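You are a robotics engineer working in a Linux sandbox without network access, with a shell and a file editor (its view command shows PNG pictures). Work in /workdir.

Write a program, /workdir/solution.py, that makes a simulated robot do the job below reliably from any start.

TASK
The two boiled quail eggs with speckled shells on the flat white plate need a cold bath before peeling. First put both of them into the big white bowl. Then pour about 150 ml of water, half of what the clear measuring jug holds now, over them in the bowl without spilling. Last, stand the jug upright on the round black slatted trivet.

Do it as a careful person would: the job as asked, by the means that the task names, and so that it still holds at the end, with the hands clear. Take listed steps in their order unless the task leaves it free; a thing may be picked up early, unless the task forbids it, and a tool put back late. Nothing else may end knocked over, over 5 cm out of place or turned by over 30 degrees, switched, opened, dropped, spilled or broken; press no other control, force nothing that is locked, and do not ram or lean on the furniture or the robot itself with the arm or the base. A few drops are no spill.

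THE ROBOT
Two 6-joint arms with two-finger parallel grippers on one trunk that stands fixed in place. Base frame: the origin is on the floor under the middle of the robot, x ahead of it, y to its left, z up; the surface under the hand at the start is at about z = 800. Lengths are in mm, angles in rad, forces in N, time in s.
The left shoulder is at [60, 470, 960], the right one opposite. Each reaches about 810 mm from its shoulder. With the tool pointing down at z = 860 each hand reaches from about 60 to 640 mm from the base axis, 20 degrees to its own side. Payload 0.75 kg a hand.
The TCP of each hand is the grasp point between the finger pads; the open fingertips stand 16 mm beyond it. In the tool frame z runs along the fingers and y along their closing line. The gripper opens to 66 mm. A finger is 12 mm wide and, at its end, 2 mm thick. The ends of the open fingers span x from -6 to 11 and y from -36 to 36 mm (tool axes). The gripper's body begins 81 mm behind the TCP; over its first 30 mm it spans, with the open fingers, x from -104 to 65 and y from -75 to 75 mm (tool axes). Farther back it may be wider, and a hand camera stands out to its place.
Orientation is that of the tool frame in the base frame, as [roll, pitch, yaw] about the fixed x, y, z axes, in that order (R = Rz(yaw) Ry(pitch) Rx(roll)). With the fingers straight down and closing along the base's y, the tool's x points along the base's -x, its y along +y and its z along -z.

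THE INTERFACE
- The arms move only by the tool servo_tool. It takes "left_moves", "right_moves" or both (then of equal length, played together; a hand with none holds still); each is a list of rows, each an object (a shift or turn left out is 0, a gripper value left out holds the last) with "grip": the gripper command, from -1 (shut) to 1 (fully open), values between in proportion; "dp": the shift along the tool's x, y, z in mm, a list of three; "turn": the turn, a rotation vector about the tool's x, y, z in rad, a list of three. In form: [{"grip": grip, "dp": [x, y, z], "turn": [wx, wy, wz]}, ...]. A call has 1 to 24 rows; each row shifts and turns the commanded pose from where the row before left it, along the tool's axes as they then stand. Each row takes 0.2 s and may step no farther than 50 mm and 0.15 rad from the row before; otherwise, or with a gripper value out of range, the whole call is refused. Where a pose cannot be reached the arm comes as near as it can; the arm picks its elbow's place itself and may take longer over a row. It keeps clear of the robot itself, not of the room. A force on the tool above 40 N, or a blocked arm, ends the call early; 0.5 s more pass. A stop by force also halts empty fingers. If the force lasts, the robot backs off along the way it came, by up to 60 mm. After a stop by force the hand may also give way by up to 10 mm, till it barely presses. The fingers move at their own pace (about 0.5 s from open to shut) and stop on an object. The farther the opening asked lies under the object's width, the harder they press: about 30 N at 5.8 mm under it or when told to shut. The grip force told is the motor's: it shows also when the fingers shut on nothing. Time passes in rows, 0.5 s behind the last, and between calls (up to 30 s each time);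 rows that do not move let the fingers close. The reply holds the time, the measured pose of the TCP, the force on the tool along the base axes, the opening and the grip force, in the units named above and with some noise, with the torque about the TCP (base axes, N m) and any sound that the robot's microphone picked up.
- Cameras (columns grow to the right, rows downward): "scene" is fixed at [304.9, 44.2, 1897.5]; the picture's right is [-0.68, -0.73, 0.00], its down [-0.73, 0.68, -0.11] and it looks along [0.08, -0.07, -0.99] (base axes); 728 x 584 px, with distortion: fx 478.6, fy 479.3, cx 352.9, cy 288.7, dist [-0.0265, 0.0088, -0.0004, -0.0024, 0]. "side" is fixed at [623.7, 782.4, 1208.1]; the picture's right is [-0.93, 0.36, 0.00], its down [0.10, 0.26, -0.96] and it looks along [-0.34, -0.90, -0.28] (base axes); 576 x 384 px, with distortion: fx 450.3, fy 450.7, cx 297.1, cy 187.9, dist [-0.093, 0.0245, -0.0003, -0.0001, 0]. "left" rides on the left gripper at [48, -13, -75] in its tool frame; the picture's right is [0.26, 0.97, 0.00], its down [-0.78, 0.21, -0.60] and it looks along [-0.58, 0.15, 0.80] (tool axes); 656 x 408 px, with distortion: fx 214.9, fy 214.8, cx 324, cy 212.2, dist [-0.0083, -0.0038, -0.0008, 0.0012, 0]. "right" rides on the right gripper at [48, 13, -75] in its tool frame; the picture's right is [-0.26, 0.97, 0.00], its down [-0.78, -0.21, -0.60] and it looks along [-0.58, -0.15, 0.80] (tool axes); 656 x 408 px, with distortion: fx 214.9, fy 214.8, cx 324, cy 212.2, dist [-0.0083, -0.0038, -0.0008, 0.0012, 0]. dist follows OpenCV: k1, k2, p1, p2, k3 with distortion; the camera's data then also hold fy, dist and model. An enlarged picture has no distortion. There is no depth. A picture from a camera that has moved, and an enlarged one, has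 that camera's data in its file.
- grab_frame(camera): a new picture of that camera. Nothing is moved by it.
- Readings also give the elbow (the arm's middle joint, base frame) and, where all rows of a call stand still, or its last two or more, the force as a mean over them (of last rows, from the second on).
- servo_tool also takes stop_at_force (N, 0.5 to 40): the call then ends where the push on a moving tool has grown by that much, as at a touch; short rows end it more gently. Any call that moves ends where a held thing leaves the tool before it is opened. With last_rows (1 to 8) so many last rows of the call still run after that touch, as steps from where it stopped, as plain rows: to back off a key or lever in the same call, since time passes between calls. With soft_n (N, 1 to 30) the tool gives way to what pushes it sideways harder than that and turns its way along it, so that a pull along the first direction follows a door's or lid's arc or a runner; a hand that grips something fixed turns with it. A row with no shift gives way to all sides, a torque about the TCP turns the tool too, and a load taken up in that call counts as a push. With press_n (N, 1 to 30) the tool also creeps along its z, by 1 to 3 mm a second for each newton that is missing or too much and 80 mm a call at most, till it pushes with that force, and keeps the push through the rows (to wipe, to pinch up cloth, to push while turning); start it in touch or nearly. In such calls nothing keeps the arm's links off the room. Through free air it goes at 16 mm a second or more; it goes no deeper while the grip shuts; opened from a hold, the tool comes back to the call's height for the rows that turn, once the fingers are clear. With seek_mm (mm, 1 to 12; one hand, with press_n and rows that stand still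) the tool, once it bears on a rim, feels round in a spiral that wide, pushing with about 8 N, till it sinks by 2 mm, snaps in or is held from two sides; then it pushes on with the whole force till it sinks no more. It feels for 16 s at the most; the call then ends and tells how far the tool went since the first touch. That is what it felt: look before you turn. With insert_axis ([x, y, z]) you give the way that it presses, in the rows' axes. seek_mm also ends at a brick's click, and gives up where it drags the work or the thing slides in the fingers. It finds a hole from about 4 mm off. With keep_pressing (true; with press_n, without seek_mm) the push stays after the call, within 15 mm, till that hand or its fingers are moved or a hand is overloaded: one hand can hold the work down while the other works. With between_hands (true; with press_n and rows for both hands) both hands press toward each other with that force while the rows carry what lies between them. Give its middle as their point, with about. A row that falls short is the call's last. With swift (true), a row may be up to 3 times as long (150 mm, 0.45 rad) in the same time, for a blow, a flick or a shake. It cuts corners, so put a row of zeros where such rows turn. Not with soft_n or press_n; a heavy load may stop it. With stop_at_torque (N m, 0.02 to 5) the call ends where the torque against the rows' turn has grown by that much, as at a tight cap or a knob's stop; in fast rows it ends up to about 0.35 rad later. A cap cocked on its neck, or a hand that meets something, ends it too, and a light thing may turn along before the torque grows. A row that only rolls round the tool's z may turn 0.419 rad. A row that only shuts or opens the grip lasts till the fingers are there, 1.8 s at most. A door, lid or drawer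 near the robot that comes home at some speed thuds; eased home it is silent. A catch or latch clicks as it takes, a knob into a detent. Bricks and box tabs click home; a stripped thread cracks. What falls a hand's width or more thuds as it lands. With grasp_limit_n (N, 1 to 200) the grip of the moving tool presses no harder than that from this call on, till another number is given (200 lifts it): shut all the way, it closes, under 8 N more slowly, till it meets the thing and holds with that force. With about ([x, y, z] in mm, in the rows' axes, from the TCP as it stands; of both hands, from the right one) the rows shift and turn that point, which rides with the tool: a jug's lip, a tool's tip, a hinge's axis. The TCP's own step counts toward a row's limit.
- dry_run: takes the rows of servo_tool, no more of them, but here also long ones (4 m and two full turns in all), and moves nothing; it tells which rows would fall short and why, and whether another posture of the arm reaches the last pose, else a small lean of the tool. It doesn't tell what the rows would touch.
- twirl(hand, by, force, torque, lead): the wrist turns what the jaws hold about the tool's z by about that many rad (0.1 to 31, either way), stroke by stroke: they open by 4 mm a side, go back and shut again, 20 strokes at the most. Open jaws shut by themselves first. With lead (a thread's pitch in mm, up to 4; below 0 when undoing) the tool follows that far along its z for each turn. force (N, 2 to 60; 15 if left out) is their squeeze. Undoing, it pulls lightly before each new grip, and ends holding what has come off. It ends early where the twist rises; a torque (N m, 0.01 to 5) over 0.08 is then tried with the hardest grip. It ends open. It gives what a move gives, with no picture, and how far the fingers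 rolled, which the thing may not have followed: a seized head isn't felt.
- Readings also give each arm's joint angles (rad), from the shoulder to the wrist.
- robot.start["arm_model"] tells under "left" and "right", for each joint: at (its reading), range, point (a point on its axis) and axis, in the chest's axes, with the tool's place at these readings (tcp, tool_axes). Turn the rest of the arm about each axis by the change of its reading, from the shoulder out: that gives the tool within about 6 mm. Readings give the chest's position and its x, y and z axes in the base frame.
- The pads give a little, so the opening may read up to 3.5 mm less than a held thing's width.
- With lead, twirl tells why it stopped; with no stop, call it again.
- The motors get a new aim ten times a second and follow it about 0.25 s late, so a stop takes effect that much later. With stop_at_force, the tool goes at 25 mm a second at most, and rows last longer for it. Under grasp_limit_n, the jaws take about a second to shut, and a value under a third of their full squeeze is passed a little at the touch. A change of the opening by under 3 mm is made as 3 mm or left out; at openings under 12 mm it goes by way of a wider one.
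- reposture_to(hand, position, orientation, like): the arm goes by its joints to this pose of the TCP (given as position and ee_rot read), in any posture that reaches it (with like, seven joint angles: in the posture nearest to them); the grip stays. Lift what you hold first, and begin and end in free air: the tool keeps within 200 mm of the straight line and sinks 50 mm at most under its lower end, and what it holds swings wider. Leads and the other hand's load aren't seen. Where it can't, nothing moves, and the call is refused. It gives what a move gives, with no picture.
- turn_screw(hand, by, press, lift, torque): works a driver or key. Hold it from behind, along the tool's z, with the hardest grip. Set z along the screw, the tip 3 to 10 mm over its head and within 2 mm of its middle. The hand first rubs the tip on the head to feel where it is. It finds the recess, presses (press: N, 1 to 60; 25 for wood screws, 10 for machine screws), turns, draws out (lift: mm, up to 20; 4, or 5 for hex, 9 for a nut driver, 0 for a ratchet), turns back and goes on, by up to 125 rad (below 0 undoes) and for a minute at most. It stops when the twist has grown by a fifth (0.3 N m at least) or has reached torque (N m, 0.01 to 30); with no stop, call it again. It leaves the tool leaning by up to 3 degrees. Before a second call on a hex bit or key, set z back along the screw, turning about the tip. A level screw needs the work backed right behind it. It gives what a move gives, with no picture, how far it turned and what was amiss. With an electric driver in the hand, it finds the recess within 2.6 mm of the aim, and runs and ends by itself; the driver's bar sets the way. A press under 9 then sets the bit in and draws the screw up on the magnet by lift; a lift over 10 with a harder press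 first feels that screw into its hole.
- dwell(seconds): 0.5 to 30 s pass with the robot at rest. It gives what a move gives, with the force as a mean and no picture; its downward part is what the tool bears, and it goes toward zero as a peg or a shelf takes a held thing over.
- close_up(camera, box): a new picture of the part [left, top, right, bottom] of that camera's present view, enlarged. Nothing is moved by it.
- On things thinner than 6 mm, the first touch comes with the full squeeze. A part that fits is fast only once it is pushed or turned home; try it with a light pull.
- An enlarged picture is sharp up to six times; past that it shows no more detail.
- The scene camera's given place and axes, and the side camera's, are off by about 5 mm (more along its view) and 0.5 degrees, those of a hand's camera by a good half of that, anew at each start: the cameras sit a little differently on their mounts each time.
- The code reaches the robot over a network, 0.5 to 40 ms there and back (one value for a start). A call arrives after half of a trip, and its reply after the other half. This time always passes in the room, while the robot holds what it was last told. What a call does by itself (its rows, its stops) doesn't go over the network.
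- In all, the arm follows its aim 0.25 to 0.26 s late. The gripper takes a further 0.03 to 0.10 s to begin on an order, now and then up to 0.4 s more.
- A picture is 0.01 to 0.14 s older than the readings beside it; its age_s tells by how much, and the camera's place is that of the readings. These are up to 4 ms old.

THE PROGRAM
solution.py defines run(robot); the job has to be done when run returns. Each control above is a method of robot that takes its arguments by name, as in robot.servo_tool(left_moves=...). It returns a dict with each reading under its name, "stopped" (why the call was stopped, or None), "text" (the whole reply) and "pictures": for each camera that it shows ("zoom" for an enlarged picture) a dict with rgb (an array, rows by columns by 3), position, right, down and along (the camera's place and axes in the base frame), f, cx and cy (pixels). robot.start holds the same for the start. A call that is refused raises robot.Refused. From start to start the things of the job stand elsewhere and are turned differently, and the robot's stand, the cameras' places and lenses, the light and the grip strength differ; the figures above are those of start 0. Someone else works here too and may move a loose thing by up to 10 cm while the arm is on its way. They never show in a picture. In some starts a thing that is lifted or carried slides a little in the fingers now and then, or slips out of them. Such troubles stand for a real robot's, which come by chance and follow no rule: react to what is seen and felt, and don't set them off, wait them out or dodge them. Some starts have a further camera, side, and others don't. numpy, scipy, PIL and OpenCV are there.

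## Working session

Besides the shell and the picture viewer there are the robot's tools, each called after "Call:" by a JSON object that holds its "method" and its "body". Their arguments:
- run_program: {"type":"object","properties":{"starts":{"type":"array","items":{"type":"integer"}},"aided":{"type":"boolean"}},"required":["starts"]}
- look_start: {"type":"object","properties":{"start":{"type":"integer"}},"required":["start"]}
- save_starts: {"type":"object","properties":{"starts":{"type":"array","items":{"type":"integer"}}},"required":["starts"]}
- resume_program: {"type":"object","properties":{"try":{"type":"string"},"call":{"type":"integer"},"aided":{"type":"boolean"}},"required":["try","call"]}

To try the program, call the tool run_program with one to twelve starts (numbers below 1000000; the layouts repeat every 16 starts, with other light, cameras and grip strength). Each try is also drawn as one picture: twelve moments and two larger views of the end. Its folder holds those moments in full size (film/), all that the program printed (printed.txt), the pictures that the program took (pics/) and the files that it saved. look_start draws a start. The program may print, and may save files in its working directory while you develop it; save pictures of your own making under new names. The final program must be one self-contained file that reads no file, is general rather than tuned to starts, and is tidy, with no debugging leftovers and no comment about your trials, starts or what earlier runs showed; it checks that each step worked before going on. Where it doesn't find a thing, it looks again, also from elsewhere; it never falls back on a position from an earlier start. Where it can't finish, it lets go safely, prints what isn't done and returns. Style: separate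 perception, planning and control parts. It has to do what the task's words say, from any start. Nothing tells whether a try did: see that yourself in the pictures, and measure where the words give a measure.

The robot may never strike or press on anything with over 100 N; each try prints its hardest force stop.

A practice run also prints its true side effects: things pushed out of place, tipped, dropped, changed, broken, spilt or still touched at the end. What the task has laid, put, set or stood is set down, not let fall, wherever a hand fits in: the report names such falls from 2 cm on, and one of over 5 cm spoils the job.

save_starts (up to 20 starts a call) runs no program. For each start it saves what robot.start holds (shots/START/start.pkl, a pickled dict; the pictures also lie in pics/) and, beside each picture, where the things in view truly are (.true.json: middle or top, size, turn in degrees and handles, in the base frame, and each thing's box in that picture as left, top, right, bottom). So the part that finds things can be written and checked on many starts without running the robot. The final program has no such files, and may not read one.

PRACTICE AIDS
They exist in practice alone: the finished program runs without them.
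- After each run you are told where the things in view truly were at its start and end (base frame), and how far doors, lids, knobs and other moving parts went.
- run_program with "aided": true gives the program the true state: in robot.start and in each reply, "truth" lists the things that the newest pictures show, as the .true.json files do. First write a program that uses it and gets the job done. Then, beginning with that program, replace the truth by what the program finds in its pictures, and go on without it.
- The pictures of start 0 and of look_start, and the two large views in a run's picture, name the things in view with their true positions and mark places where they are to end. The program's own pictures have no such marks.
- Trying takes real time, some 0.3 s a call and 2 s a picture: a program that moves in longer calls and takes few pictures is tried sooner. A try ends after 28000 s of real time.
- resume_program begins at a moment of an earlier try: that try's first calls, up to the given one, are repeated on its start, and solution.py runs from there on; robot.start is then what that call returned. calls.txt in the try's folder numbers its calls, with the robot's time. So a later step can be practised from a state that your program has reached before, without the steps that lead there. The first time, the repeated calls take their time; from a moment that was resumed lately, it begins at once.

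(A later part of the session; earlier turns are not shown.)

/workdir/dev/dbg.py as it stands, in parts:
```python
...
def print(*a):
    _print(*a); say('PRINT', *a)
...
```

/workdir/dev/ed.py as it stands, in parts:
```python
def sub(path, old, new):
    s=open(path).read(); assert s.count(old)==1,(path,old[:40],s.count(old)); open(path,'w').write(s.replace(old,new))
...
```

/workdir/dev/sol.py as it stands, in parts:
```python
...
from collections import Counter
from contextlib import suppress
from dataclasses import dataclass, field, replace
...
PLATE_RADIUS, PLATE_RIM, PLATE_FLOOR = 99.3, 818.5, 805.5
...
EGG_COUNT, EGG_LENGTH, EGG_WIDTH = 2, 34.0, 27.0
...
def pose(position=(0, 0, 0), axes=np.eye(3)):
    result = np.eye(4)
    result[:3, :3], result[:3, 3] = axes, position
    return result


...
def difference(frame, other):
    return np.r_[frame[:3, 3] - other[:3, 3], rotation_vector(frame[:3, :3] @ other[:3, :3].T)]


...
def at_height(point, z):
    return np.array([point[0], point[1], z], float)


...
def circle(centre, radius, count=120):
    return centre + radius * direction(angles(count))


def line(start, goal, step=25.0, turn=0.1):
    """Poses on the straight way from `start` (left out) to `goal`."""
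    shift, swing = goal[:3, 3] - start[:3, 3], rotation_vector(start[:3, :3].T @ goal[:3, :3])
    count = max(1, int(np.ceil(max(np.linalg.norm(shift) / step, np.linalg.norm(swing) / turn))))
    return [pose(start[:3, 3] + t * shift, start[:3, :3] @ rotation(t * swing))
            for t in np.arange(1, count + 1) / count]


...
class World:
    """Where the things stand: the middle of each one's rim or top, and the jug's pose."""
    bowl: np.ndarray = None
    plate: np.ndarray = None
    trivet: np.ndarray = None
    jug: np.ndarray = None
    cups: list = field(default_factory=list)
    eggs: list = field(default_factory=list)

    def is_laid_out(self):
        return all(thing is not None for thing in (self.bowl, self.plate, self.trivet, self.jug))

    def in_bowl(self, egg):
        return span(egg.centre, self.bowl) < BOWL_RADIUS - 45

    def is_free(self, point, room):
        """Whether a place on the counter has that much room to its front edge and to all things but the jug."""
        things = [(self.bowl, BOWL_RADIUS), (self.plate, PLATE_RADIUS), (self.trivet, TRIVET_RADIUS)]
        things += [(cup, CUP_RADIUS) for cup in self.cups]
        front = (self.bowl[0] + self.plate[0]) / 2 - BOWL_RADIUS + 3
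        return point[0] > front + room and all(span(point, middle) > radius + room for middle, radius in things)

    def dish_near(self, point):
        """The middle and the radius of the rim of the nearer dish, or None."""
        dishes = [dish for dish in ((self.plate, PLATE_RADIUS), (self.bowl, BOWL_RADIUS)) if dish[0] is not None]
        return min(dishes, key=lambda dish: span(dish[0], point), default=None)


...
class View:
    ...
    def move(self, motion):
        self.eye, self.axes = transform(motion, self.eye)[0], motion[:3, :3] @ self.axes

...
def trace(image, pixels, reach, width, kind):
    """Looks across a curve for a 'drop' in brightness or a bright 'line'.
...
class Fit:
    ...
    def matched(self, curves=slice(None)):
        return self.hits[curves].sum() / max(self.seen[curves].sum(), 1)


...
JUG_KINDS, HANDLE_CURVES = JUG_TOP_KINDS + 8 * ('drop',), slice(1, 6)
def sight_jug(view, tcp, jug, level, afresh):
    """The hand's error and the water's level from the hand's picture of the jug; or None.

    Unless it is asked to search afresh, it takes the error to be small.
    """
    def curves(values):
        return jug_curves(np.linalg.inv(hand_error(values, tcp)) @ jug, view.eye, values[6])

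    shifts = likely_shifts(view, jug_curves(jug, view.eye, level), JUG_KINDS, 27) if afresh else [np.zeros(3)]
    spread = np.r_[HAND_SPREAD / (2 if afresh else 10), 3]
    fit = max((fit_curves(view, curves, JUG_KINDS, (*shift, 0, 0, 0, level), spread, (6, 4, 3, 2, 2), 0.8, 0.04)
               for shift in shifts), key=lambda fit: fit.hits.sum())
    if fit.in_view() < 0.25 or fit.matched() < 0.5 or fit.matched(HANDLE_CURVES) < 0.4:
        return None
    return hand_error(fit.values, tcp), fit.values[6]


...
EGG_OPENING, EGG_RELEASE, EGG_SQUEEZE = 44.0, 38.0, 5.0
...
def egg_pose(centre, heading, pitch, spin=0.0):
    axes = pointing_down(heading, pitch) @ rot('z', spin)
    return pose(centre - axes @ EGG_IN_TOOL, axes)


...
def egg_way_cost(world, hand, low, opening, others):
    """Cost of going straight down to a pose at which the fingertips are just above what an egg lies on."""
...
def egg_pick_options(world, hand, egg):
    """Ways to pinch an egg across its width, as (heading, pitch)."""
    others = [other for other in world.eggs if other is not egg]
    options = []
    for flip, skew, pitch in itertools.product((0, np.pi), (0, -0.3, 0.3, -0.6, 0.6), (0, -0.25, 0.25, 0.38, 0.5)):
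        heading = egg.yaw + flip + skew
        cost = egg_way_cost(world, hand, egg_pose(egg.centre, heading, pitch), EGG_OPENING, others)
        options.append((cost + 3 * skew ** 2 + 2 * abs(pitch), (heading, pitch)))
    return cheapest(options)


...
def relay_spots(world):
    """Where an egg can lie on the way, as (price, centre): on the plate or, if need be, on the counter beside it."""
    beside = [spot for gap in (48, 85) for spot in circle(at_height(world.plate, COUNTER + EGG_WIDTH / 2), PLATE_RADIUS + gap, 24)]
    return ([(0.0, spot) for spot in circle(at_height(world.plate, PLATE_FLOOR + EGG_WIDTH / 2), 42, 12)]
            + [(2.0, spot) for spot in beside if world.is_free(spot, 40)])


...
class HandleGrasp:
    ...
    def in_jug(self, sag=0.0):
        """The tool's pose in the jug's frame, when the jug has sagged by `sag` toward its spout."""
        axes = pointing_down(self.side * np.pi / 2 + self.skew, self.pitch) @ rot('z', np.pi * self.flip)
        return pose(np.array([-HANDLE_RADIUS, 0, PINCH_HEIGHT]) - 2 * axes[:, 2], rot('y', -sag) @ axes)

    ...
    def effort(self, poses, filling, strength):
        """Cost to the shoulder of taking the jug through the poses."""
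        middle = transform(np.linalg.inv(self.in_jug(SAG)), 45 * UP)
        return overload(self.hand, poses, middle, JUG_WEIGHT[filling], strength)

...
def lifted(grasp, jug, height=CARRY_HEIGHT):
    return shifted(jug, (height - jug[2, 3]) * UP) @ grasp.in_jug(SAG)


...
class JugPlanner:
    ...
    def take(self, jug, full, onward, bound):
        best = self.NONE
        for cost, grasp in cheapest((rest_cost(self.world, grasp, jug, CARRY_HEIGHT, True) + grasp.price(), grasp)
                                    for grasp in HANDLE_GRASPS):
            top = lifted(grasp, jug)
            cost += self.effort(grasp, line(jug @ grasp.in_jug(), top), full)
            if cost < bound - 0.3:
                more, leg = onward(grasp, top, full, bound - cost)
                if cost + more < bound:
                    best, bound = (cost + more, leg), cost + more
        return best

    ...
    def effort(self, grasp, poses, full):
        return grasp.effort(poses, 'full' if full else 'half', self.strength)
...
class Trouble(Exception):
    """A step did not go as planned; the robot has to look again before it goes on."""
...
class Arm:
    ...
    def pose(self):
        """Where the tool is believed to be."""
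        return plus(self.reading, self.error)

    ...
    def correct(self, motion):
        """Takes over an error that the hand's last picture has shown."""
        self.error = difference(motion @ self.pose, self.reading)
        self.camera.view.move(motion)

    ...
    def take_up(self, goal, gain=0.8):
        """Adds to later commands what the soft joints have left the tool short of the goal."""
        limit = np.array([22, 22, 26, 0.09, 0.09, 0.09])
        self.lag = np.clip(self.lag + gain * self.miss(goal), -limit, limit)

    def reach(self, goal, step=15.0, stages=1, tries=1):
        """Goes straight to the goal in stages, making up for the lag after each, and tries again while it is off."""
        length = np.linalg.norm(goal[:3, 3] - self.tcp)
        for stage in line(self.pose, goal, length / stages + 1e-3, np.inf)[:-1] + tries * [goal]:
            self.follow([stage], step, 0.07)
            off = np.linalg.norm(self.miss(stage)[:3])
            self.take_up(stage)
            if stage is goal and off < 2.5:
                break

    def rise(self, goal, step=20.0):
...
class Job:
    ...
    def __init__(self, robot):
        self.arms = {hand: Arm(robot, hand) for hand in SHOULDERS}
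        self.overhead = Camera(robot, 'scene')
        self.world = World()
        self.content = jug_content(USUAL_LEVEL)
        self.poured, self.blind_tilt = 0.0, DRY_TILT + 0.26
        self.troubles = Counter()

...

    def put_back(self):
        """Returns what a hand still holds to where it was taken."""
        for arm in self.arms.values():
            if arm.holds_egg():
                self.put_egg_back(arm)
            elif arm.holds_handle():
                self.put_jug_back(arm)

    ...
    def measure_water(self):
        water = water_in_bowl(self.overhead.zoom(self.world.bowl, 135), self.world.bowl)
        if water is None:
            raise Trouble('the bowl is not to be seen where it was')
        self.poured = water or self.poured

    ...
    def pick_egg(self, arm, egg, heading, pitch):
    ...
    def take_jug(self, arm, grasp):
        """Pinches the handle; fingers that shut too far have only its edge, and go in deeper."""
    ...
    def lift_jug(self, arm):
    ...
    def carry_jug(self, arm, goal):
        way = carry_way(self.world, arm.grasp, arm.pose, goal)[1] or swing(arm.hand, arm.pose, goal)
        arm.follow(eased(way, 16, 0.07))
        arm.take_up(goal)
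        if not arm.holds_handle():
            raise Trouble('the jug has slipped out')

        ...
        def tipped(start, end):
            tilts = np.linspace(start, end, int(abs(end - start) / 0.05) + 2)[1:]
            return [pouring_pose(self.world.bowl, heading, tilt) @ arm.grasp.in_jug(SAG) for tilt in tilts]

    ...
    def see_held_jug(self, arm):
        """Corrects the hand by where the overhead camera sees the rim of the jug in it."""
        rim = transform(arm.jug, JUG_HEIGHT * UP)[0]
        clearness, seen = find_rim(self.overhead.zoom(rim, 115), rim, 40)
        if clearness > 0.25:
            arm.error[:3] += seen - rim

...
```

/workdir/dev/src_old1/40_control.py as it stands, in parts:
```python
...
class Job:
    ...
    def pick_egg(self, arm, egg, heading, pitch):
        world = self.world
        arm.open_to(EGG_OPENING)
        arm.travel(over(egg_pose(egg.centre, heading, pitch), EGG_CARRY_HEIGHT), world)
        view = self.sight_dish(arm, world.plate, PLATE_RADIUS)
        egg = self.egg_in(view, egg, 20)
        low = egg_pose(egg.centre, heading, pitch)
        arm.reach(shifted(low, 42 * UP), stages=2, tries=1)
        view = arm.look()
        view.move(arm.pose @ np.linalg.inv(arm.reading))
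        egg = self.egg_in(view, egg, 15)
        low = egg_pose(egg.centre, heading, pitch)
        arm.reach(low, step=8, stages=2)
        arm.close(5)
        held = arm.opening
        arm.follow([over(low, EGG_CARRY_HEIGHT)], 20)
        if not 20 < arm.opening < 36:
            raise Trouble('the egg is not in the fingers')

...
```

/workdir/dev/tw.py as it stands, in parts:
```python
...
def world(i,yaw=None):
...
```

```bash
cd /workdir/dev; tail -n +291 src/40_control.py; cat dbg.py; cat mk.py; cat ed.py
```

```text
    def measure_water(self):
        water = water_in_bowl(self.overhead.zoom(self.world.bowl, 135), self.world.bowl)
        if water is None:
            raise Trouble('the bowl is not to be seen where it was')
        self.poured = water or self.poured

    def bowl_has_moved(self):
        """Sees from overhead whether the bowl stands elsewhere now, while a hand is busy, and notes where."""
        world = self.world
        bowl = find_white_disc(self.overhead.look(), BOWL_RADIUS, BOWL_RIM, near=world.bowl)
        if bowl is None or span(bowl, world.bowl) < 8:
            return False
        world.eggs = [Egg(egg.centre + world.in_bowl(egg) * (bowl - world.bowl), egg.yaw) for egg in world.eggs]
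        world.bowl = bowl
        return True

    def trivet_has_moved(self):
        trivet = fit_trivet(self.overhead.zoom(self.world.trivet, 210), self.world.trivet, 120)
        if trivet is None or span(trivet, self.world.trivet) < 8:
            return False
        self.world.trivet = trivet
        return True

    def follow_up(self):
        return self.bowl_has_moved() | self.trivet_has_moved()

    # The eggs

    def move_egg(self):
        move = plan_egg(self.world)
        if move is None:
            raise Trouble('no egg that is left can be found and reached')
        arm = self.arms[move.hand]
        self.pick_egg(arm, move.egg, move.heading, move.pitch)
        if move.relay is not None:
            return self.put_egg(arm, move.relay)
        for _ in range(3):
            places = egg_place_options(self.world, arm.hand)
            if not places:
                raise Trouble('the bowl is out of reach')
            try:
                return self.put_egg(arm, places[0][1])
            except Trouble as trouble:
                if not arm.holds_egg():
                    raise
                self.note(trouble)
                self.carry_egg(arm, look_from(arm.hand, arm.taken_at, self.world.plate))
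                self.bowl_has_moved()

    def egg_seen(self, view, egg, within):
        eggs = [found for found in find_eggs(view, egg.centre, 45) if span(found.centre, egg.centre) < within]
        if not eggs:
            raise Trouble('the egg is no longer where it was')
        return min(eggs, key=lambda found: span(found.centre, egg.centre))

    def pick_egg(self, arm, egg, heading, pitch):
        centre, radius = self.world.dish_near(egg.centre)
        arm.grasp = None
        arm.open_to(EGG_OPENING)
        arm.travel(look_from(arm.hand, egg_pose(egg.centre, heading, pitch), centre), self.world)
        if not arm.sight_dish(centre, radius):
            raise Trouble('the dish is not under the hand')
        if span(egg.centre, centre) > 80:
            arm.reach(over(egg_pose(egg.centre, heading, pitch), EGG_CARRY_HEIGHT), 30)
            arm.camera.look()
        egg = self.egg_seen(arm.camera.view, egg, 22)
        try:
            arm.reach(shifted(egg_pose(egg.centre, heading, pitch), 42 * UP), stages=2)
            low = egg_pose(self.egg_seen(arm.camera.look(), egg, 15).centre, heading, pitch)
            arm.reach(shifted(low, 24 * UP), 8, tries=2)
            arm.reach(low, 6, stages=2, tries=2)
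            arm.close(EGG_SQUEEZE)
        finally:
            arm.rise_to(EGG_CARRY_HEIGHT)
        if not arm.holds_egg():
            raise Trouble('the egg is not in the fingers')

    def carry_egg(self, arm, goal):
        arm.travel(goal, self.world, 25)
        if not arm.holds_egg():
            raise Trouble('the egg has slipped out')

    def put_egg(self, arm, low):
        """Carries the egg to a dish, makes sure of where that is, and lays the egg in it."""
        centre, radius = self.world.dish_near(low[:3, 3])
        self.carry_egg(arm, look_from(arm.hand, low, centre))
        if not arm.sight_dish(centre, radius):
            raise Trouble('the dish is not under the hand')
        arm.reach(over(low, centre[2] + 45), 15, stages=2)
        if self.bowl_has_moved():
            raise Trouble('the bowl has been moved')
        self.lay_egg(arm, low)

    def put_egg_back(self, arm):
        low = arm.taken_at
        self.carry_egg(arm, look_from(arm.hand, low, self.world.plate))
        arm.sight_dish(*self.world.dish_near(low[:3, 3]))
        self.lay_egg(arm, low)

    def lay_egg(self, arm, low):
        arm.reach(shifted(low, 20 * UP), 12, stages=3)
        arm.reach(shifted(low, 2 * UP), 6, stages=2, tries=2)
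        arm.open_to(EGG_RELEASE)
        arm.rise_to(EGG_CARRY_HEIGHT)

    # The jug

    def planner(self):
        """A planner that asks less of the shoulders for each time that an arm has stalled with the jug."""
        strength = SHOULDER_STRENGTH - 0.6 * sum(arm.stalls for arm in self.arms.values())
        return JugPlanner(self.world, self.overhead.view.eye, strength)

    def move_jug(self):
        """Takes the jug, pours if the plan says so, and stands it down again."""
        leg = self.planner().plan(self.needs_water())[1]
        if leg is None:
            raise Trouble('the jug cannot be reached or brought to its place')
        arm = self.arms[leg.grasp.hand]
        self.take_jug(arm, leg.grasp)
        self.lift_jug(arm)
        for _ in range(4):
            try:
                if leg.heading is not None:
                    self.pour(arm, leg.heading)
                return self.stand_jug(arm, leg)
            except Trouble as trouble:
                if not arm.holds_handle():
                    raise
                self.note(trouble)
                self.hold_upright(arm)
                self.follow_up()
                leg = self.planner().plan_on(arm.grasp, arm.pose, self.needs_water())[1]
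                if leg is None:
                    raise Trouble('the jug has to be taken in another way') from trouble

    def see_jug(self, arm, afresh):
        level = level_for(self.content - self.poured)
        found = sight_jug(arm.camera.look(), arm.tcp, self.world.jug, level, afresh)
        if found is None:
            raise Trouble('the jug is not to be seen where it was')
        arm.correct(found[0])
        if not (afresh or self.poured):
            self.content = jug_content(found[1])

    def take_jug(self, arm, grasp):
        """Pinches the handle; fingers that shut too far have only its edge, and go in deeper."""
        above, ready, pinch = grasp.approach(self.world.jug)
        arm.grasp = grasp
        arm.open_to(grasp.OPENING)
        arm.travel(grasp.viewpoint(self.world), self.world)
        self.see_jug(arm, afresh=True)
        arm.reach(above, 25)
        try:
            arm.reach(ready, 20, tries=2)
            self.see_jug(arm, afresh=False)
            arm.reach(pinch, 8, stages=3, tries=2)
            arm.close(200)
            if arm.holds_handle() and arm.opening < HANDLE_THICKNESS - 0.5:
                arm.open_to(grasp.OPENING)
                arm.reach(shifted(pinch, 6 * pinch[:3, 2]), 4, tries=2)
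                arm.close(200)
            if not arm.holds_handle():
                raise Trouble('the handle is not in the fingers')
        except Trouble:
            self.let_go(arm, self.world.jug)
            raise

    def lift_jug(self, arm):
        jug = self.world.jug
        arm.lag = np.array([0, 0, 12.0, 0, 0, 0])
        arm.reach(lifted(arm.grasp, jug, jug[2, 3] + 35), 6)
        if not arm.holds_handle():
            self.let_go(arm, arm.jug)
            raise Trouble('the jug has slipped out')
        arm.reach(lifted(arm.grasp, jug), 15)

    def let_go(self, arm, jug):
        ready = arm.grasp.approach(jug)[1]
        arm.open_to(arm.grasp.OPENING)
        arm.lag = np.array([0, 0, 6.0, 0, 0, 0])
        arm.reach(ready, 10, stages=2)
        arm.reach(shifted(ready, 50 * UP), 25)

    def hold_upright(self, arm):
        arm.rise(lifted(arm.grasp, pose(arm.jug[:3, 3], rot('z', bearing(arm.jug[:3, 0])))), 12)

    def carry_jug(self, arm, goal):
        way = carry_way(self.world, arm.grasp, arm.pose, goal)[1] or swing(arm.hand, arm.pose, goal)
        arm.follow(eased(way, 16, 0.07))
        arm.take_up(goal)
        if not arm.holds_handle():
            raise Trouble('the jug has slipped out')

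    def pour(self, arm, heading):
        """Tips the jug by small steps until the bowl shows the wanted amount."""
        def tipped(start, end):
            tilts = np.linspace(start, end, int(abs(end - start) / 0.05) + 2)[1:]
            return [pouring_pose(self.world.bowl, heading, tilt) @ arm.grasp.in_jug(SAG) for tilt in tilts]

        self.carry_jug(arm, tipped(0, 0)[-1])
        self.measure_water()
        tilt, first = 0.0, DRY_TILT + self.poured / POURED_PER_RAD
        try:
            for goal in np.linspace(0, first, 4)[1:]:
                way, tilt = tipped(tilt, goal), goal
                arm.follow(way)
                arm.take_up(way[-1])
            for _ in range(60):
                before = self.poured
                self.measure_water()
                missing, rise = self.wanted - self.poured, self.poured - before
                if missing < 4:
                    break
                if tilt > (STEEPEST_TILT if self.poured else self.blind_tilt):
                    self.blind_tilt = min(tilt + 0.05, STEEPEST_TILT)
                    raise Trouble('the bowl is not seen to fill')
                if missing > 3 * rise:
                    step = np.clip(0.3 * missing / POURED_PER_RAD, 0.008, 0.025)
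                    way, tilt = tipped(tilt, tilt + step), tilt + step
                    arm.follow(way)
                arm.wait(1.8)
        finally:
            arm.lag[2] += 6
            arm.follow(tipped(tilt, 0))
        arm.take_up(tipped(0, 0)[-1])
        self.measure_water()
        if self.needs_water():
            raise Trouble('there is too little water in the bowl')

    def see_held_jug(self, arm):
        """Corrects the hand by where the overhead camera sees the rim of the jug in it."""
        rim = transform(arm.jug, JUG_HEIGHT * UP)[0]
        clearness, seen = find_rim(self.overhead.zoom(rim, 115), rim, 40)
        if clearness > 0.25:
            arm.error[:3] += seen - rim

    def stand_jug(self, arm, leg):
        """Carries the jug to its rest, makes sure that nothing has been moved there, and sets it down."""
        rest = leg.rest
        if self.follow_up():
            raise Trouble('something has been moved')
        self.carry_jug(arm, lifted(arm.grasp, rest, leg.height))
        arm.reach(lifted(arm.grasp, rest, rest[2, 3] + 45), 12, stages=2)
        if self.follow_up():
            raise Trouble('something has been moved')
        self.see_held_jug(arm)
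        self.lower_jug(arm, rest)

    def put_jug_back(self, arm):
        if span(arm.tcp, arm.taken_at[:3, 3]) > 30:
            self.hold_upright(arm)
            self.carry_jug(arm, lifted(arm.grasp, self.world.jug))
        self.lower_jug(arm, self.world.jug)

    def lower_jug(self, arm, rest):
        """Lowers the jug by small steps until the hand no longer follows, and lets go."""
        def gap():
            return arm.jug[2, 3] - rest[2, 3]

        sinking_lag = np.clip(arm.lag[2], -6.0, 0.0)
        if gap() > 32:
            arm.reach(lifted(arm.grasp, rest, rest[2, 3] + 32), 8, tries=3)
        arm.lag[2] = sinking_lag
        for height in np.arange(min(gap(), 32) - 4, -44, -4):
            goal = lifted(arm.grasp, rest, rest[2, 3] + height)
            arm.follow([goal], 2)
            if arm.miss(goal)[2] < -8 - max(0.0, gap() - 10):
                self.world.jug = rest
                return self.let_go(arm, arm.jug)
        raise Trouble('the jug has found nothing to stand on')


def run(robot):
    job = Job(robot)
    job.do()
    print('Not done: ' + '; '.join(job.undone()) if job.undone() else f'Done, with about {job.poured:.0f} ml in the bowl.')
import pickle, traceback, time as _time
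np.set_printoptions(precision=2, suppress=True, linewidth=200)
LOG = []; LINES = []
_print = print
def say(*a):
    LINES.append(f'[{sum(not n.startswith("mark") for n, _, _ in LOG) - 1}] ' + ' '.join(str(x) for x in a))
def print(*a):
    _print(*a); say('PRINT', *a)
class Spy:
    def __init__(s, robot):
        s._r = robot; s.start = robot.start; s.Refused = robot.Refused; s.n = 0
        LOG.append(('start', {}, robot.start))
    def __getattr__(s, name):
        f = getattr(s._r, name)
        def call(**kw):
            r = f(**kw); s.n += 1
            LOG.append((name, kw, r))
            if r.get('stopped'): say('   STOP', r['stopped'])
            for l in r.get('text', '').split('\n'):
                if any(k in l for k in ('short', 'sound', 'out of reach')): say('   TEXT', l[:200])
            return r
        return call
def plain(v):
    if hasattr(v, '__dataclass_fields__'): return {a: plain(b) for a, b in vars(v).items()}
    if isinstance(v, list): return [plain(x) for x in v]
    return v
def mark(tag, **kw): LOG.append(('mark:' + tag, {k: plain(v) for k, v in kw.items()}, {}))
def dump():
    pickle.dump(LOG, open('log.pkl', 'wb')); open('trace.txt', 'w').write('\n'.join(LINES) + '\n')
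def true(name):
    return [t for t in LOG[[i for i, x in enumerate(LOG) if not x[0].startswith('mark')][-1]][2].get('truth', []) if name in t['name']]
def traced(cls, name, after=None, before=None):
    f = getattr(cls, name)
    def g(self, *a, **k):
        if before: before(self, *a, **k)
        r = f(self, *a, **k)
        if after: after(self, r, *a, **k)
        return r
    setattr(cls, name, g)
def e6(v): return f'{v[:3].round(1)} {np.degrees(v[3:]).round(1)}'
def legs(found):
    c, l = found
    if l is None: return 'NONE'
    return f'{c:.2f} {l.grasp} pour {None if l.heading is None else round(np.degrees(l.heading))} rest {l.rest[:3, 3].round()} {np.degrees(bearing(l.rest[:3, 0])):.0f} h {l.height}'
def jugs(arm):
    t = true('jug'); g = getattr(arm, 'grasp', None)
    if not t or g is None or not arm.holds_handle(): return ''
    j = arm.pose @ np.linalg.inv(g.in_jug(SAG)); t = t[0]
    return f'| jug off {(np.array(t["centre"]) - transform(j, np.array([-15, 0, 72.]))[0]).round()} tilt true {t.get("tilt")} bel {np.degrees(np.arccos(j[2, 2])):.1f} dyaw {np.degrees(wrap(np.radians(t["yaw"]) + np.pi - bearing(j[:3, 0]))):.0f}'
traced(Arm, 'correct', lambda s, r, *a: say('  error', s.hand, e6(s.error), 'at', s.tcp.round()))
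traced(Arm, 'reach', lambda s, r, goal, *a, **k: say('  reach', goal[:3, 3].round(), 'miss', e6(s.miss(goal)), 'lag', s.lag[:3].round(), 'w', s.opening))
traced(Arm, 'close', lambda s, r, *a: say('  closed', s.opening))
traced(Arm, 'sight_dish', lambda s, r, c, rad: mark('dish', centre=c, radius=rad, ok=r, hand=s.hand))
traced(Job, 'egg_seen', lambda s, r, view, egg, within: say('  egg shift', (r.centre-egg.centre).round(1), round(np.degrees(wrap(2*(r.yaw-egg.yaw))/2))))
traced(Job, 'survey', lambda s, r: (mark('survey', world=s.world), say('SURVEY bowl', s.world.bowl.round(), 'plate', s.world.plate.round(), 'trivet', s.world.trivet.round(), 'jug', s.world.jug[:3, 3].round(), round(np.degrees(bearing(s.world.jug[:3, 0]))), 'eggs', [e.centre[:2].round() for e in s.world.eggs], 'cups', len(s.world.cups))))
traced(Job, 'pick_egg', before=lambda s, arm, egg, h, p: say('PICK', arm.hand, egg.centre.round(), round(h, 2), p))
traced(Job, 'see_jug', lambda s, r, arm, afresh: say('  content', round(s.content)), lambda s, arm, afresh: mark('jug', world=s.world, afresh=afresh, error=arm.error, hand=arm.hand))
traced(Job, 'measure_water', lambda s, r: say('  water', round(s.poured), *[jugs(a) for a in s.arms.values()]), lambda s: mark('water', bowl=s.world.bowl))
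traced(Job, 'bowl_has_moved', lambda s, r: say('  bowl moved', r))
traced(Job, 'follow_up', lambda s, r: say('  follow_up', r, *[jugs(a) for a in s.arms.values()]), lambda s: mark('follow', world=s.world))
traced(Job, 'let_go', before=lambda s, arm, j: say('  let go at', j[:3, 3].round(), 'lag', arm.lag[:3].round(), jugs(arm)))
traced(Job, 'see_held_jug', lambda s, r, arm: say('  held', e6(arm.error), jugs(arm)), lambda s, arm: (say('  before', e6(arm.error)), mark('held', jug=arm.jug)))
traced(JugPlanner, 'plan', lambda s, r, *a: say('PLAN', legs(r)))
traced(JugPlanner, 'plan_on', lambda s, r, *a: say('PLAN ON', legs(r)))
_run = run
def run(robot):
    try: _run(Spy(robot))
    except Exception:
        traceback.print_exc(); say(traceback.format_exc())
    dump()
import glob,types,sys
def source(): return ''.join(open(f).read() for f in sorted(glob.glob('/workdir/dev/src/*.py')))
def module():
    open('/workdir/dev/sol.py','w').write(source())
    import sol; return sol
if __name__=='__main__':
    s=source()
    for f in sys.argv[1:]: s+='\n\n'+open(f).read()
    open('/workdir/solution.py','w').write(s.rstrip()+'\n')
def sub(path, old, new):
    s=open(path).read(); assert s.count(old)==1,(path,old[:40],s.count(old)); open(path,'w').write(s.replace(old,new))
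def between(path, a, b, new):
    s=open(path).read(); i=s.index(a); j=s.index(b,i) if b else len(s); open(path,'w').write(s[:i]+new+s[j:])
H,G,P,L,C=['/workdir/dev/src/'+f for f in ('00_head.py','10_geometry.py','20_perception.py','30_planning.py','40_control.py')]
```

```bash
cd /workdir; ls; ls runs 2>/dev/null | tail -30; cat dev/tr.sh
```

```text
dev
pics
runs
shots
solution.py
start0
011_start0
011_start15
011_start7
012_start7
013_start7
014_start7
015_start7
016_start15
017_start15
018_start15
019_start15
020_start15
021_start1
021_start2
021_start3
021_start4
021_start5
021_start7
022_start32
022_start34
022_start35
022_start37
022_start38
022_start40
022_start41
022_start42
022_start43
022_start44
022_start45
022_start46
#!/bin/bash
# tr.sh run [from] [to]: short trace
awk -v a=${2:-0} -v b=${3:-9999} '{n=$1; gsub(/[^0-9]/,"",n); if (n+0>=a && n+0<=b) print}' /workdir/runs/$1/trace.txt | sed 's/array//g; s/\. \+/ /g; s/\.\]/]/g; s/\., */ /g; s/  */ /g; s/\[ /[/g; s/HandleGrasp//; s/hand=//; s/Looking again, because/AGAIN/' | cut -c1-190
```

```bash
cd /workdir/dev; cat > lagstat.py <<'E'
import re,glob,sys,numpy as np
rows=[]
for f in sorted(glob.glob('/workdir/runs/02[1-9]*/trace.txt')):
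    for l in open(f):
        m=re.search(r'reach \[(.*?)\] miss \[(.*?)\] \[(.*?)\] lag \[(.*?)\] w (.*)',l)
        if m:
            g,mi,_,lag=[np.array(x.split(),float) for x in m.groups()[:4]]
            rows.append((f.split('/')[-2],l.split()[0],g,mi,lag,float(m.group(5))))
print(len(rows))
for r in sorted(rows,key=lambda r:r[4][2])[:40]: print(r)
print()
for r in sorted(rows,key=lambda r:-np.linalg.norm(r[4][:2]))[:15]: print(r)
E
python lagstat.py; ./tr.sh 022_start40 0 70
```

```text
502
('022_start40', '[103]', array([494., 187., 846.]), array([-0.6,  3.2, -8.8]), array([ -6.,   4., -26.]), 42.8)
('022_start40', '[176]', array([494., 187., 846.]), array([-0.1,  2.9, -7.3]), array([ -6.,   4., -26.]), 42.8)
('022_start40', '[78]', array([494., 187., 846.]), array([ 0. ,  4. , -7.7]), array([ -4.,   5., -23.]), 42.1)
('022_start40', '[127]', array([495., 187., 846.]), array([ 0.6,  2.9, -7. ]), array([ -4.,   4., -22.]), 42.1)
('022_start40', '[54]', array([494., 187., 846.]), array([-0.4,  2.1, -8.8]), array([ -3.,   3., -18.]), 43.1)
('022_start40', '[100]', array([497., 187., 864.]), array([-2.2,  0.5, -2.1]), array([ -4.,  -0., -10.]), 44.1)
('022_start40', '[173]', array([496., 187., 864.]), array([-3.1,  0.1, -2.3]), array([ -4.,  -0., -10.]), 44.5)
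('021_start7', '[25]', array([385., -56., 850.]), array([-0.6,  1.9, -0.2]), array([-3.,  1., -9.]), 26.0)
('021_start7', '[27]', array([385., -56., 832.]), array([ 0.1,  0.9, -0.1]), array([-3.,  2., -9.]), 26.0)
('021_start7', '[57]', array([379., -16., 832.]), array([-1.8, -0.1, -0.8]), array([-2.,  2., -9.]), 26.0)
('022_start40', '[75]', array([496., 186., 864.]), array([-2.2,  0.2, -1.2]), array([-4., -1., -9.]), 43.3)
('022_start40', '[124]', array([497., 186., 864.]), array([-1.9,  0. , -2.5]), array([-4.,  0., -9.]), 43.3)
('021_start2', '[26]', array([ 383., -155.,  850.]), array([-1. , -0.5, -1.7]), array([-1., -2., -8.]), 23.5)
('021_start2', '[28]', array([ 383., -155.,  832.]), array([-0.3,  1.2,  0.2]), array([-2., -1., -8.]), 23.5)
('021_start3', '[78]', array([ 452., -229.,  889.]), array([ 0.2, -1.6, -1.1]), array([ 1., -5., -8.]), 27.6)
('021_start4', '[16]', array([390., 215., 828.]), array([-0.7,  0.4, -0.9]), array([-1.,  2., -8.]), 44.1)
('021_start5', '[14]', array([361., 344., 870.]), array([-0.9, -0.1, -2. ]), array([-3., -0., -8.]), 44.1)
('021_start7', '[12]', array([383., 198., 870.]), array([ 0.2,  1.2, -2.6]), array([-0.,  2., -8.]), 44.0)
('021_start7', '[41]', array([335., 183., 870.]), array([-0.5,  2. , -1.8]), array([-3.,  2., -8.]), 44.0)
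('022_start32', '[19]', array([370., 241., 828.]), array([-1. ,  1. , -0.9]), array([-2.,  2., -8.]), 43.8)
('022_start35', '[28]', array([434., -11., 850.]), array([-0.2,  1. , -0.2]), array([-1.,  2., -8.]), 25.8)
('022_start35', '[30]', array([434., -11., 832.]), array([0.8, 0.1, 0.1]), array([-0.,  2., -8.]), 25.8)
('022_start37', '[44]', array([422., 333., 870.]), array([-2.1,  1.6, -2.3]), array([-3.,  4., -8.]), 43.6)
('022_start40', '[151]', array([494., 190., 864.]), array([-2.2, -0.3, -0.1]), array([-4.,  0., -8.]), 44.5)
('022_start41', '[17]', array([306., 263., 828.]), array([ 0.1,  1.4, -1.8]), array([-2.,  4., -8.]), 44.2)
('022_start41', '[48]', array([362., 231., 828.]), array([-1.8,  0.1, -0.6]), array([-4.,  3., -8.]), 43.9)
('022_start41', '[55]', array([369.,  24., 944.]), array([ 0.1,  0.1, -1.9]), array([-1., -0., -8.]), 27.9)
('022_start41', '[59]', array([369.,  24., 850.]), array([-0.4,  0.6, -0. ]), array([-1.,  1., -8.]), 27.9)
('022_start41', '[61]', array([369.,  24., 832.]), array([-0. ,  0.7,  0.5]), array([-2.,  2., -8.]), 27.9)
('022_start43', '[16]', array([347., 221., 828.]), array([-0. ,  1.5, -0.5]), array([-3.,  5., -8.]), 43.9)
('022_start43', '[27]', array([393., -91., 850.]), array([1.7, 0.8, 1. ]), array([-0.,  2., -8.]), 25.7)
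('022_start43', '[29]', array([393., -91., 832.]), array([ 0.1,  1.1, -0.4]), array([ 0.,  3., -8.]), 25.7)
('022_start43', '[46]', array([428., 225., 852.]), array([-1.3, -0.1, -1.2]), array([-2.,  4., -8.]), 43.7)
('022_start43', '[59]', array([373., -56., 850.]), array([-3. ,  6.3, -4.4]), array([-1.,  1., -8.]), 26.0)
('022_start44', '[86]', array([ 248., -201.,  925.]), array([-1.1, -1.3, -1.1]), array([-2., -1., -8.]), 28.1)
('022_start46', '[12]', array([359., 232., 870.]), array([ 0.2,  1.3, -1.7]), array([ 0.,  2., -8.]), 44.0)
('022_start46', '[14]', array([358., 233., 852.]), array([-0.6,  0. , -0.3]), array([-0.,  3., -8.]), 44.0)
('022_start46', '[27]', array([379., -70., 850.]), array([-0.7,  1.5, -5.5]), array([ 0.,  2., -8.]), 25.8)
('022_start46', '[29]', array([379., -70., 832.]), array([ 0.2, -0.4,  0.7]), array([-1.,  2., -8.]), 25.8)
('022_start46', '[42]', array([351., 186., 870.]), array([ 0.6,  0.5, -2.3]), array([ 0.,  2., -8.]), 43.8)

('022_start42', '[46]', array([ 384., -151.,  944.]), array([  3.7, -12.4,   1.9]), array([  1., -13.,   6.]), 26.4)
('022_start43', '[55]', array([373., -56., 944.]), array([  5.8, -11.7,  -2.3]), array([  4., -11.,  -4.]), 26.0)
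('022_start37', '[142]', array([653., -17., 952.]), array([2.6, 2.8, 3.4]), array([7., 9., 7.]), 9.5)
('021_start3', '[61]', array([404.,  41., 950.]), array([ 3.9, -8.7, 19.3]), array([ 3., -7., 23.]), 38.4)
('022_start40', '[103]', array([494., 187., 846.]), array([-0.6,  3.2, -8.8]), array([ -6.,   4., -26.]), 42.8)
('022_start40', '[176]', array([494., 187., 846.]), array([-0.1,  2.9, -7.3]), array([ -6.,   4., -26.]), 42.8)
('022_start34', '[60]', array([319.,  92., 948.]), array([3.3, 7.3, 2.3]), array([ 3.,  6., 26.]), 24.8)
('022_start35', '[54]', array([408.,  22., 944.]), array([ 3.9, -4. ,  0.9]), array([ 5., -4., -1.]), 25.8)
('022_start40', '[78]', array([494., 187., 846.]), array([ 0. ,  4. , -7.7]), array([ -4.,   5., -23.]), 42.1)
('021_start3', '[60]', array([407.,  34., 950.]), array([ 3.1, -7.6, 25.9]), array([ 2., -6., 26.]), 38.4)
('022_start43', '[16]', array([347., 221., 828.]), array([-0. ,  1.5, -0.5]), array([-3.,  5., -8.]), 43.9)
('022_start40', '[127]', array([495., 187., 846.]), array([ 0.6,  2.9, -7. ]), array([ -4.,   4., -22.]), 42.1)
('022_start46', '[53]', array([358., -34., 944.]), array([ 2.7, -5.6,  0.8]), array([ 4., -4., -3.]), 25.9)
('022_start37', '[17]', array([353., 317., 828.]), array([-0.1, -0. , -0.7]), array([-5.,  2., -7.]), 43.9)
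('022_start37', '[48]', array([420., 332., 828.]), array([-0.8, -1.1,  0.2]), array([-5.,  2., -7.]), 43.6)
[8] SURVEY bowl [369 -143 898] plate [379 96 818] trivet [688 -216 818] jug [324 -429 800] 161 eggs [([421 123]), ([372 111])] cups 2
[8] FORCED RELAY [493 190 822]
[8] PICK left [372 111 819] -2.41 0
[11] error left [-1.8 3.3 -1.1] [1.2 -2.6 -0.1] at [363 114 946]
[11] egg shift [-1.5 0.6 0 ] -2
[13] reach [369 110 870] miss [-1 0.4 -0.3] [0.1 -0 0.2] lag [-2 1 -2] w 44.0
[14] egg shift [-0.5 0.2 0 ] -3
[15] reach [368 110 852] miss [-0.5 -0.9 0.2] [-0.2 -0.2 -0.2] lag [-2 0 -2] w 44.0
[17] reach [368 110 828] miss [0.3 -1.9 0.5] [0.1 0 0.1] lag [-3 -1 -2] w 44.0
[19] closed 25.3
[20] reach [367 113 950] miss [0.4 -1.9 13.5] [-2.1 -1.5 -0 ] lag [0 -2 19] w 25.3
[22] error left [-3.1 1.8 -0.8] [1.6 -1.6 -0 ] at [413 131 946]
[24] reach [493 190 864] miss [3.8 -0.6 4.1] [0 -0.6 -0.1] lag [2 -0 1] w 25.3
[25] bowl moved False
[28] reach [493 190 842] miss [-2.4 0 -2.1] [0.4 0.7 -0 ] lag [-1 0 -2] w 25.3
[30] reach [493 190 824] miss [-1.7 -0.7 -0.6] [0.1 0.2 0.1] lag [-3 -1 -2] w 25.3
[32] reach [494 190 950] miss [1.7 -2.6 15.9] [-1.6 -2.1 0.2] lag [1 -2 21] w 38.4
[44] SURVEY bowl [369 -143 898] plate [379 96 818] trivet [688 -216 818] jug [325 -429 800] 160 eggs [([421 123]), ([493 191])] cups 2
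[44] PICK left [493 191 814] 5.3 0
[47] error left [-5 1.3 0.1] [1.9 -2.5 -0 ] at [407 130 948]
[48] reach [494 189 950] miss [1.4 -1.9 2.1] [-0.9 0.3 -0.2] lag [1 -2 2] w 44.2
[49] egg shift [2.3 -2.4 0 ] 18
[51] reach [496 187 864] miss [-1.1 -0.5 -0.6] [-0.2 0.1 -0.3] lag [-2 -0 -3] w 44.2
[52] egg shift [-2.3 0.7 0 ] 1
[54] reach [494 187 846] miss [-0.4 2.1 -8.8] [0.6 0.6 -0.4] lag [-3 3 -18] w 43.1
[55] STOP stopped in row 3 (left hand): the force on the tool passed its limit at 40 N (the readings are from after the stop); the commanded pose is now the measured one
[56] reach [494 184 950] miss [1.7 -1.9 7.8] [-0.9 -1.3 0.4] lag [1 -2 14] w 43.3
[56] PRINT AGAIN the left arm was stopped.
[68] SURVEY bowl [369 -143 898] plate [379 96 818] trivet [688 -216 818] jug [324 -429 800] 160 eggs [([421 123]), ([493 191])] cups 2
[68] PICK left [493 191 814] 5.24 0
```

```bash
cd /workdir/runs; for r in 021_* 022_*; do echo -n "$r: "; grep -h "content" $r/trace.txt | awk '{printf "%s ", $3}'; grep -h "PRINT Done\|PRINT Not" $r/trace.txt; done; ls 022_start32; cat 022_start32/printed.txt; cat ../dev/w3.py
```

```text
021_start1: 294 289 289 287 [197] PRINT Done, with about 149 ml in the bowl.
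021_start2: [106] PRINT Not done: the eggs are not both in the bowl; the water is not poured; the jug is not on the trivet
021_start3: 294 295 [374] PRINT Not done: the jug is not on the trivet
021_start4: 294 278 [156] PRINT Done, with about 150 ml in the bowl.
021_start5: 294 291 291 288 [131] PRINT Not done: the water is not poured; the jug is not on the trivet
021_start7: 294 293 [164] PRINT Done, with about 152 ml in the bowl.
022_start32: 294 329 [169] PRINT Done, with about 158 ml in the bowl.
022_start34: 294 321 [251] PRINT Done, with about 155 ml in the bowl.
022_start35: 294 296 [161] PRINT Done, with about 150 ml in the bowl.
022_start37: 294 277 [164] PRINT Done, with about 146 ml in the bowl.
022_start38: 294 267 [227] PRINT Done, with about 149 ml in the bowl.
022_start40: [180] PRINT Not done: the eggs are not both in the bowl; the water is not poured; the jug is not on the trivet
022_start41: 294 305 [161] PRINT Done, with about 162 ml in the bowl.
022_start42: [177] PRINT Not done: the water is not poured; the jug is not on the trivet
022_start43: 294 289 [164] PRINT Done, with about 143 ml in the bowl.
022_start44: 294 302 [172] PRINT Done, with about 157 ml in the bowl.
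022_start45: 294 298 298 295 [201] PRINT Done, with about 154 ml in the bowl.
022_start46: 294 260 [167] PRINT Done, with about 152 ml in the bowl.
calls.txt
film
film.png
log.pkl
pics
printed.txt
solution.py
trace.txt
Done, with about 158 ml in the bowl.
from w2 import *
import sys
for run in sys.argv[1:]:
    print(run,' '.join(f"{water_in_bowl(v,b) or 0:.0f}" for k,v,b in waters(run)))
```

```bash
cd /workdir/dev; cp -r src src_old4; cat > edit6.py <<'E'
from ed import *
# 1. jug sighting
sub(P,"fit.matched() < 0.5 or fit.matched(HANDLE_CURVES) < 0.4","fit.matched() < 0.45 or fit.matched(HANDLE_CURVES) < 0.28")
sub(C,"""        arm.correct(found[0])
        if not (afresh or self.poured):""","""        arm.correct(found[0])
        if np.linalg.norm(arm.error[:3]) > 36:
            raise Trouble('the jug has been moved')
        if not (afresh or self.poured):""")
# 2. failed takes
sub(H,"from contextlib import suppress","from contextlib import contextmanager, suppress")
sub(G,'''    """Where the things stand: the middle of each one's rim or top, and the jug's pose."""
''','''    """Where the things stand (the middle of each one's rim or top, the jug's pose), and where a hand has failed to take one."""
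''')
sub(G,"""    eggs: list = field(default_factory=list)

""","""    eggs: list = field(default_factory=list)
    failures: list = field(default_factory=list)

    def doubt(self, hand, frame):
        \"\"\"How often that hand has failed to take hold at about that pose.\"\"\"
        offs = [difference(frame, failed) for failed_hand, failed in self.failures if failed_hand == hand]
        return sum(np.linalg.norm(off[:3]) < 25 and np.linalg.norm(off[3:]) < 0.4 for off in offs)

""")
sub(L,"""        cost = egg_way_cost(world, hand, egg_pose(egg.centre, heading, pitch), EGG_OPENING, others)
        options.append((cost + 3 * skew ** 2 + 2 * abs(pitch), (heading, pitch)))""",
"""        low = egg_pose(egg.centre, heading, pitch)
        cost = egg_way_cost(world, hand, low, EGG_OPENING, others) + 0.6 * world.doubt(hand, low)
        options.append((cost + 3 * skew ** 2 + 2 * abs(pitch), (heading, pitch)))""")
sub(L,"""            top = lifted(grasp, jug)
            cost += self.effort(grasp, line(jug @ grasp.in_jug(), top), full)
""","""            pinch, top = jug @ grasp.in_jug(), lifted(grasp, jug)
            cost += self.effort(grasp, line(pinch, top), full) + 1.2 * self.world.doubt(grasp.hand, pinch)
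""")
sub(C,"""        world = World()
        for camera""","""        world = World(failures=self.world.failures)
        for camera""")
sub(C,"""    def put_back(self):
""","""    @contextmanager
    def attempt(self, arm, frame):
        \"\"\"Notes it if taking hold at a pose fails, so that the next plan prefers another.\"\"\"
        try:
            yield
        except Trouble:
            self.world.failures.append((arm.hand, frame))
            raise

    def put_back(self):
""")
sub(C,"""        self.pick_egg(arm, move.egg, move.heading, move.pitch)
""","""        with self.attempt(arm, egg_pose(move.egg.centre, move.heading, move.pitch)):
            self.pick_egg(arm, move.egg, move.heading, move.pitch)
""")
sub(C,"""        self.take_jug(arm, leg.grasp)
        self.lift_jug(arm)
""","""        with self.attempt(arm, self.world.jug @ leg.grasp.in_jug()):
            self.take_jug(arm, leg.grasp)
            self.lift_jug(arm)
""")
# 3. held-up descent, relay spots
sub(C,"""            self.take_up(stage)
            if stage is goal and off < 2.5:""","""            self.take_up(stage)
            if self.taken_at is None and self.lag[2] < -14:
                raise Trouble(f'something is in the way of the {self.hand} hand')
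            if stage is goal and off < 2.5:""")
sub(L,"""    return ([(0.0, spot) for spot in circle(at_height(world.plate, PLATE_FLOOR + EGG_WIDTH / 2), 42, 12)]
            + [(2.0, spot) for spot in beside if world.is_free(spot, 40)])""",
"""    back = (world.bowl[0] + world.plate[0]) / 2 + 60
    return ([(0.0, spot) for spot in circle(at_height(world.plate, PLATE_FLOOR + EGG_WIDTH / 2), 42, 12)]
            + [(2.0, spot) for spot in beside if spot[0] < back and world.is_free(spot, 40)])""")
# 4. look at the held jug before the pour
sub(C,"""        self.carry_jug(arm, tipped(0, 0)[-1])
        self.measure_water()
""","""        self.carry_jug(arm, tipped(0, 0)[-1])
        self.measure_water()
        self.see_held_jug(arm)
""")
E
python edit6.py && python mk.py dbg.py && time python fake.py 7 7,lift 7,pourstall,trivet,shallow 4,bowl 4,latebowl,eggslip,jugslip '7,nobowl!' 2>&1 | tail -60; cat t14.py
```

```text
Done, with about 151 ml in the bowl.
   calls 118 pics 61 water 151 held [False, False] 4 s
== 7 {'lift': 1}
   egg let go [382. -60. 823.] from bowl 23
   egg let go [358. -20. 823.] from bowl 23
   FAULT lift
Looking again, because the right arm was stopped.
   jug let go [ 339. -310.  800.] gap 0
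   jug let go [ 598. -108.  818.] gap 0
Done, with about 151 ml in the bowl.
   calls 146 pics 68 water 151 held [False, False] 7 s
== 7 {'pourstall': 1, 'trivet': 1, 'shallow': 1}
   egg let go [382. -60. 823.] from bowl 23
   egg let go [358. -20. 823.] from bowl 23
   FAULT shallow
   jug let go [ 339. -310.  800.] gap 0
   FAULT pourstall
Looking again, because the right arm was stopped.
   FAULT trivet
Looking again, because something has been moved.
   jug let go [ 569. -173.  818.] gap 0
Done, with about 151 ml in the bowl.
   calls 128 pics 69 water 151 held [False, False] 5 s
== 4 {'bowl': 1}
   FAULT bowl
Looking again, because the dish is not under the hand.
   egg let go [ 438. -107.  823.] from bowl 32
   egg let go [429. -62. 830.] from bowl 20
   jug let go [ 621. -143.  818.] gap 0
Done, with about 151 ml in the bowl.
   calls 119 pics 63 water 151 held [False, False] 7 s
== 4 {'latebowl': 1, 'eggslip': 1, 'jugslip': 1}
   FAULT eggslip
Looking again, because the egg is not in the fingers.
   FAULT latebowl
Looking again, because the bowl has been moved.
   egg let go [ 438. -107.  823.] from bowl 32
   egg let go [429. -62. 830.] from bowl 20
   FAULT jugslip
Looking again, because the jug has slipped out.
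   jug let go [ 621. -143.  818.] gap 0
Done, with about 151 ml in the bowl.
   calls 149 pics 78 water 151 held [False, False] 9 s
== 7 {'nobowl': 'always'}
   FAULT nobowl
Looking again, because the dish is not under the hand.
   FAULT nobowl
Looking again, because the dish is not under the hand.
   FAULT nobowl
Looking again, because the dish is not under the hand.
   egg let go [379. 195. 821.] from bowl 235
   FAULT nobowl
Looking again, because the dish is not under the hand.
   FAULT nobowl
Looking again, because the dish is not under the hand.
   FAULT nobowl
Looking again, because the dish is not under the hand.
   egg let go [379. 195. 823.] from bowl 235
Not done: the eggs are not both in the bowl; the water is not poured; the jug is not on the trivet
   calls 52 pics 28 water 0 held [False, False] 3 s
"egg plans after a random move of the bowl or the plate"
from tw import *
import copy,sys,time
rng=np.random.default_rng(int(sys.argv[1]))
def free(w,name,p):
    R={'bowl':124,'plate':100,'trivet':90}
    if p[0]<min(w.bowl[0],w.plate[0])-155+R[name]*.8: return False
    oth=[(getattr(w,k),r) for k,r in R.items() if k!=name]+[(w.jug[:3,3],75)]+[(c,48) for c in w.cups]
    return all(S.span(p,q)>R[name]+r+5 for q,r in oth)
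def eggs(w):
    out=[]
    for _ in range(6):
        if all(w.in_bowl(e) for e in w.eggs): return True,out
        m=S.plan_egg(w)
        if m is None: return False,out
        low=m.relay if m.relay is not None else S.egg_place_options(w,m.hand)[0][1]
        m.egg.centre=S.transform(low,S.EGG_IN_TOOL)[0]; m.egg.yaw=S.bearing(low[:3,0]); out.append(m.hand[0]+(('C' if low[2,3]<825 else 'R') if m.relay is not None else ''))
    return all(w.in_bowl(e) for e in w.eggs),out
bad=n=0
for i in range(16):
    for name in ('bowl','plate'):
      for k in range(int(sys.argv[2])):
        w,eye=world(i)
        a=rng.uniform(-3,3); w.eggs=[S.Egg(S.at_height(w.plate,819)+rng.uniform(30,56)*S.direction(b),rng.uniform(-3,3)) for b in (a,a+rng.uniform(1.8,4.4))]
        for _ in range(200):
            d=rng.uniform(50,100)*S.direction(rng.uniform(-np.pi,np.pi))
            if free(w,name,getattr(w,name)+d): break
        else: continue
        setattr(w,name,getattr(w,name)+d)
        if name=='plate':
            for e in w.eggs: e.centre=e.centre+d
        ok,out=eggs(w); n+=1; bad+=not ok
        if not ok or any(len(o)>1 for o in out): print(i,name,d[:2].round(),'bowl',w.bowl[:2].round(),'plate',w.plate[:2].round(),ok,out,flush=True)
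print(bad,'of',n)
real	0m36.969s
user	0m34.591s
sys	0m0.307s
```

```bash
cd /workdir/dev; time python t14.py 1 2 2>&1 | tail -20
```

```text
2 bowl [ 46. -37.] bowl [ 416. -177.] plate [380. 100.] True ['r', 'lR', 'r']
2 plate [73. 57.] bowl [ 370. -140.] plate [453. 157.] True ['lC', 'r', 'lC', 'r']
2 plate [ 68. -10.] bowl [ 370. -140.] plate [448.  90.] True ['lR', 'r', 'lR', 'r']
6 bowl [71. 19.] bowl [ 441. -121.] plate [380. 100.] True ['r', 'lR', 'r']
6 plate [-35.  84.] bowl [ 370. -140.] plate [345. 184.] True ['lR', 'r', 'lR', 'r']
6 plate [31. 62.] bowl [ 370. -140.] plate [411. 162.] True ['lR', 'r', 'lR', 'r']
8 bowl [-53. -58.] bowl [ 317. -198.] plate [380. 100.] True ['r', 'lR', 'r']
8 bowl [ 42. -50.] bowl [ 412. -190.] plate [380. 100.] True ['r', 'lR', 'r']
8 plate [-27.  77.] bowl [ 370. -140.] plate [353. 177.] True ['r', 'lR', 'r']
10 plate [74. 20.] bowl [ 370. -140.] plate [454. 120.] True ['r', 'lR', 'r']
10 plate [86. -9.] bowl [ 370. -140.] plate [466.  91.] True ['lR', 'r', 'lR', 'r']
11 bowl [-32. -68.] bowl [ 349. -142.] plate [380. 200.] True ['l', 'lC', 'r']
0 of 64
real	3m27.147s
user	3m14.096s
sys	0m0.199s
```

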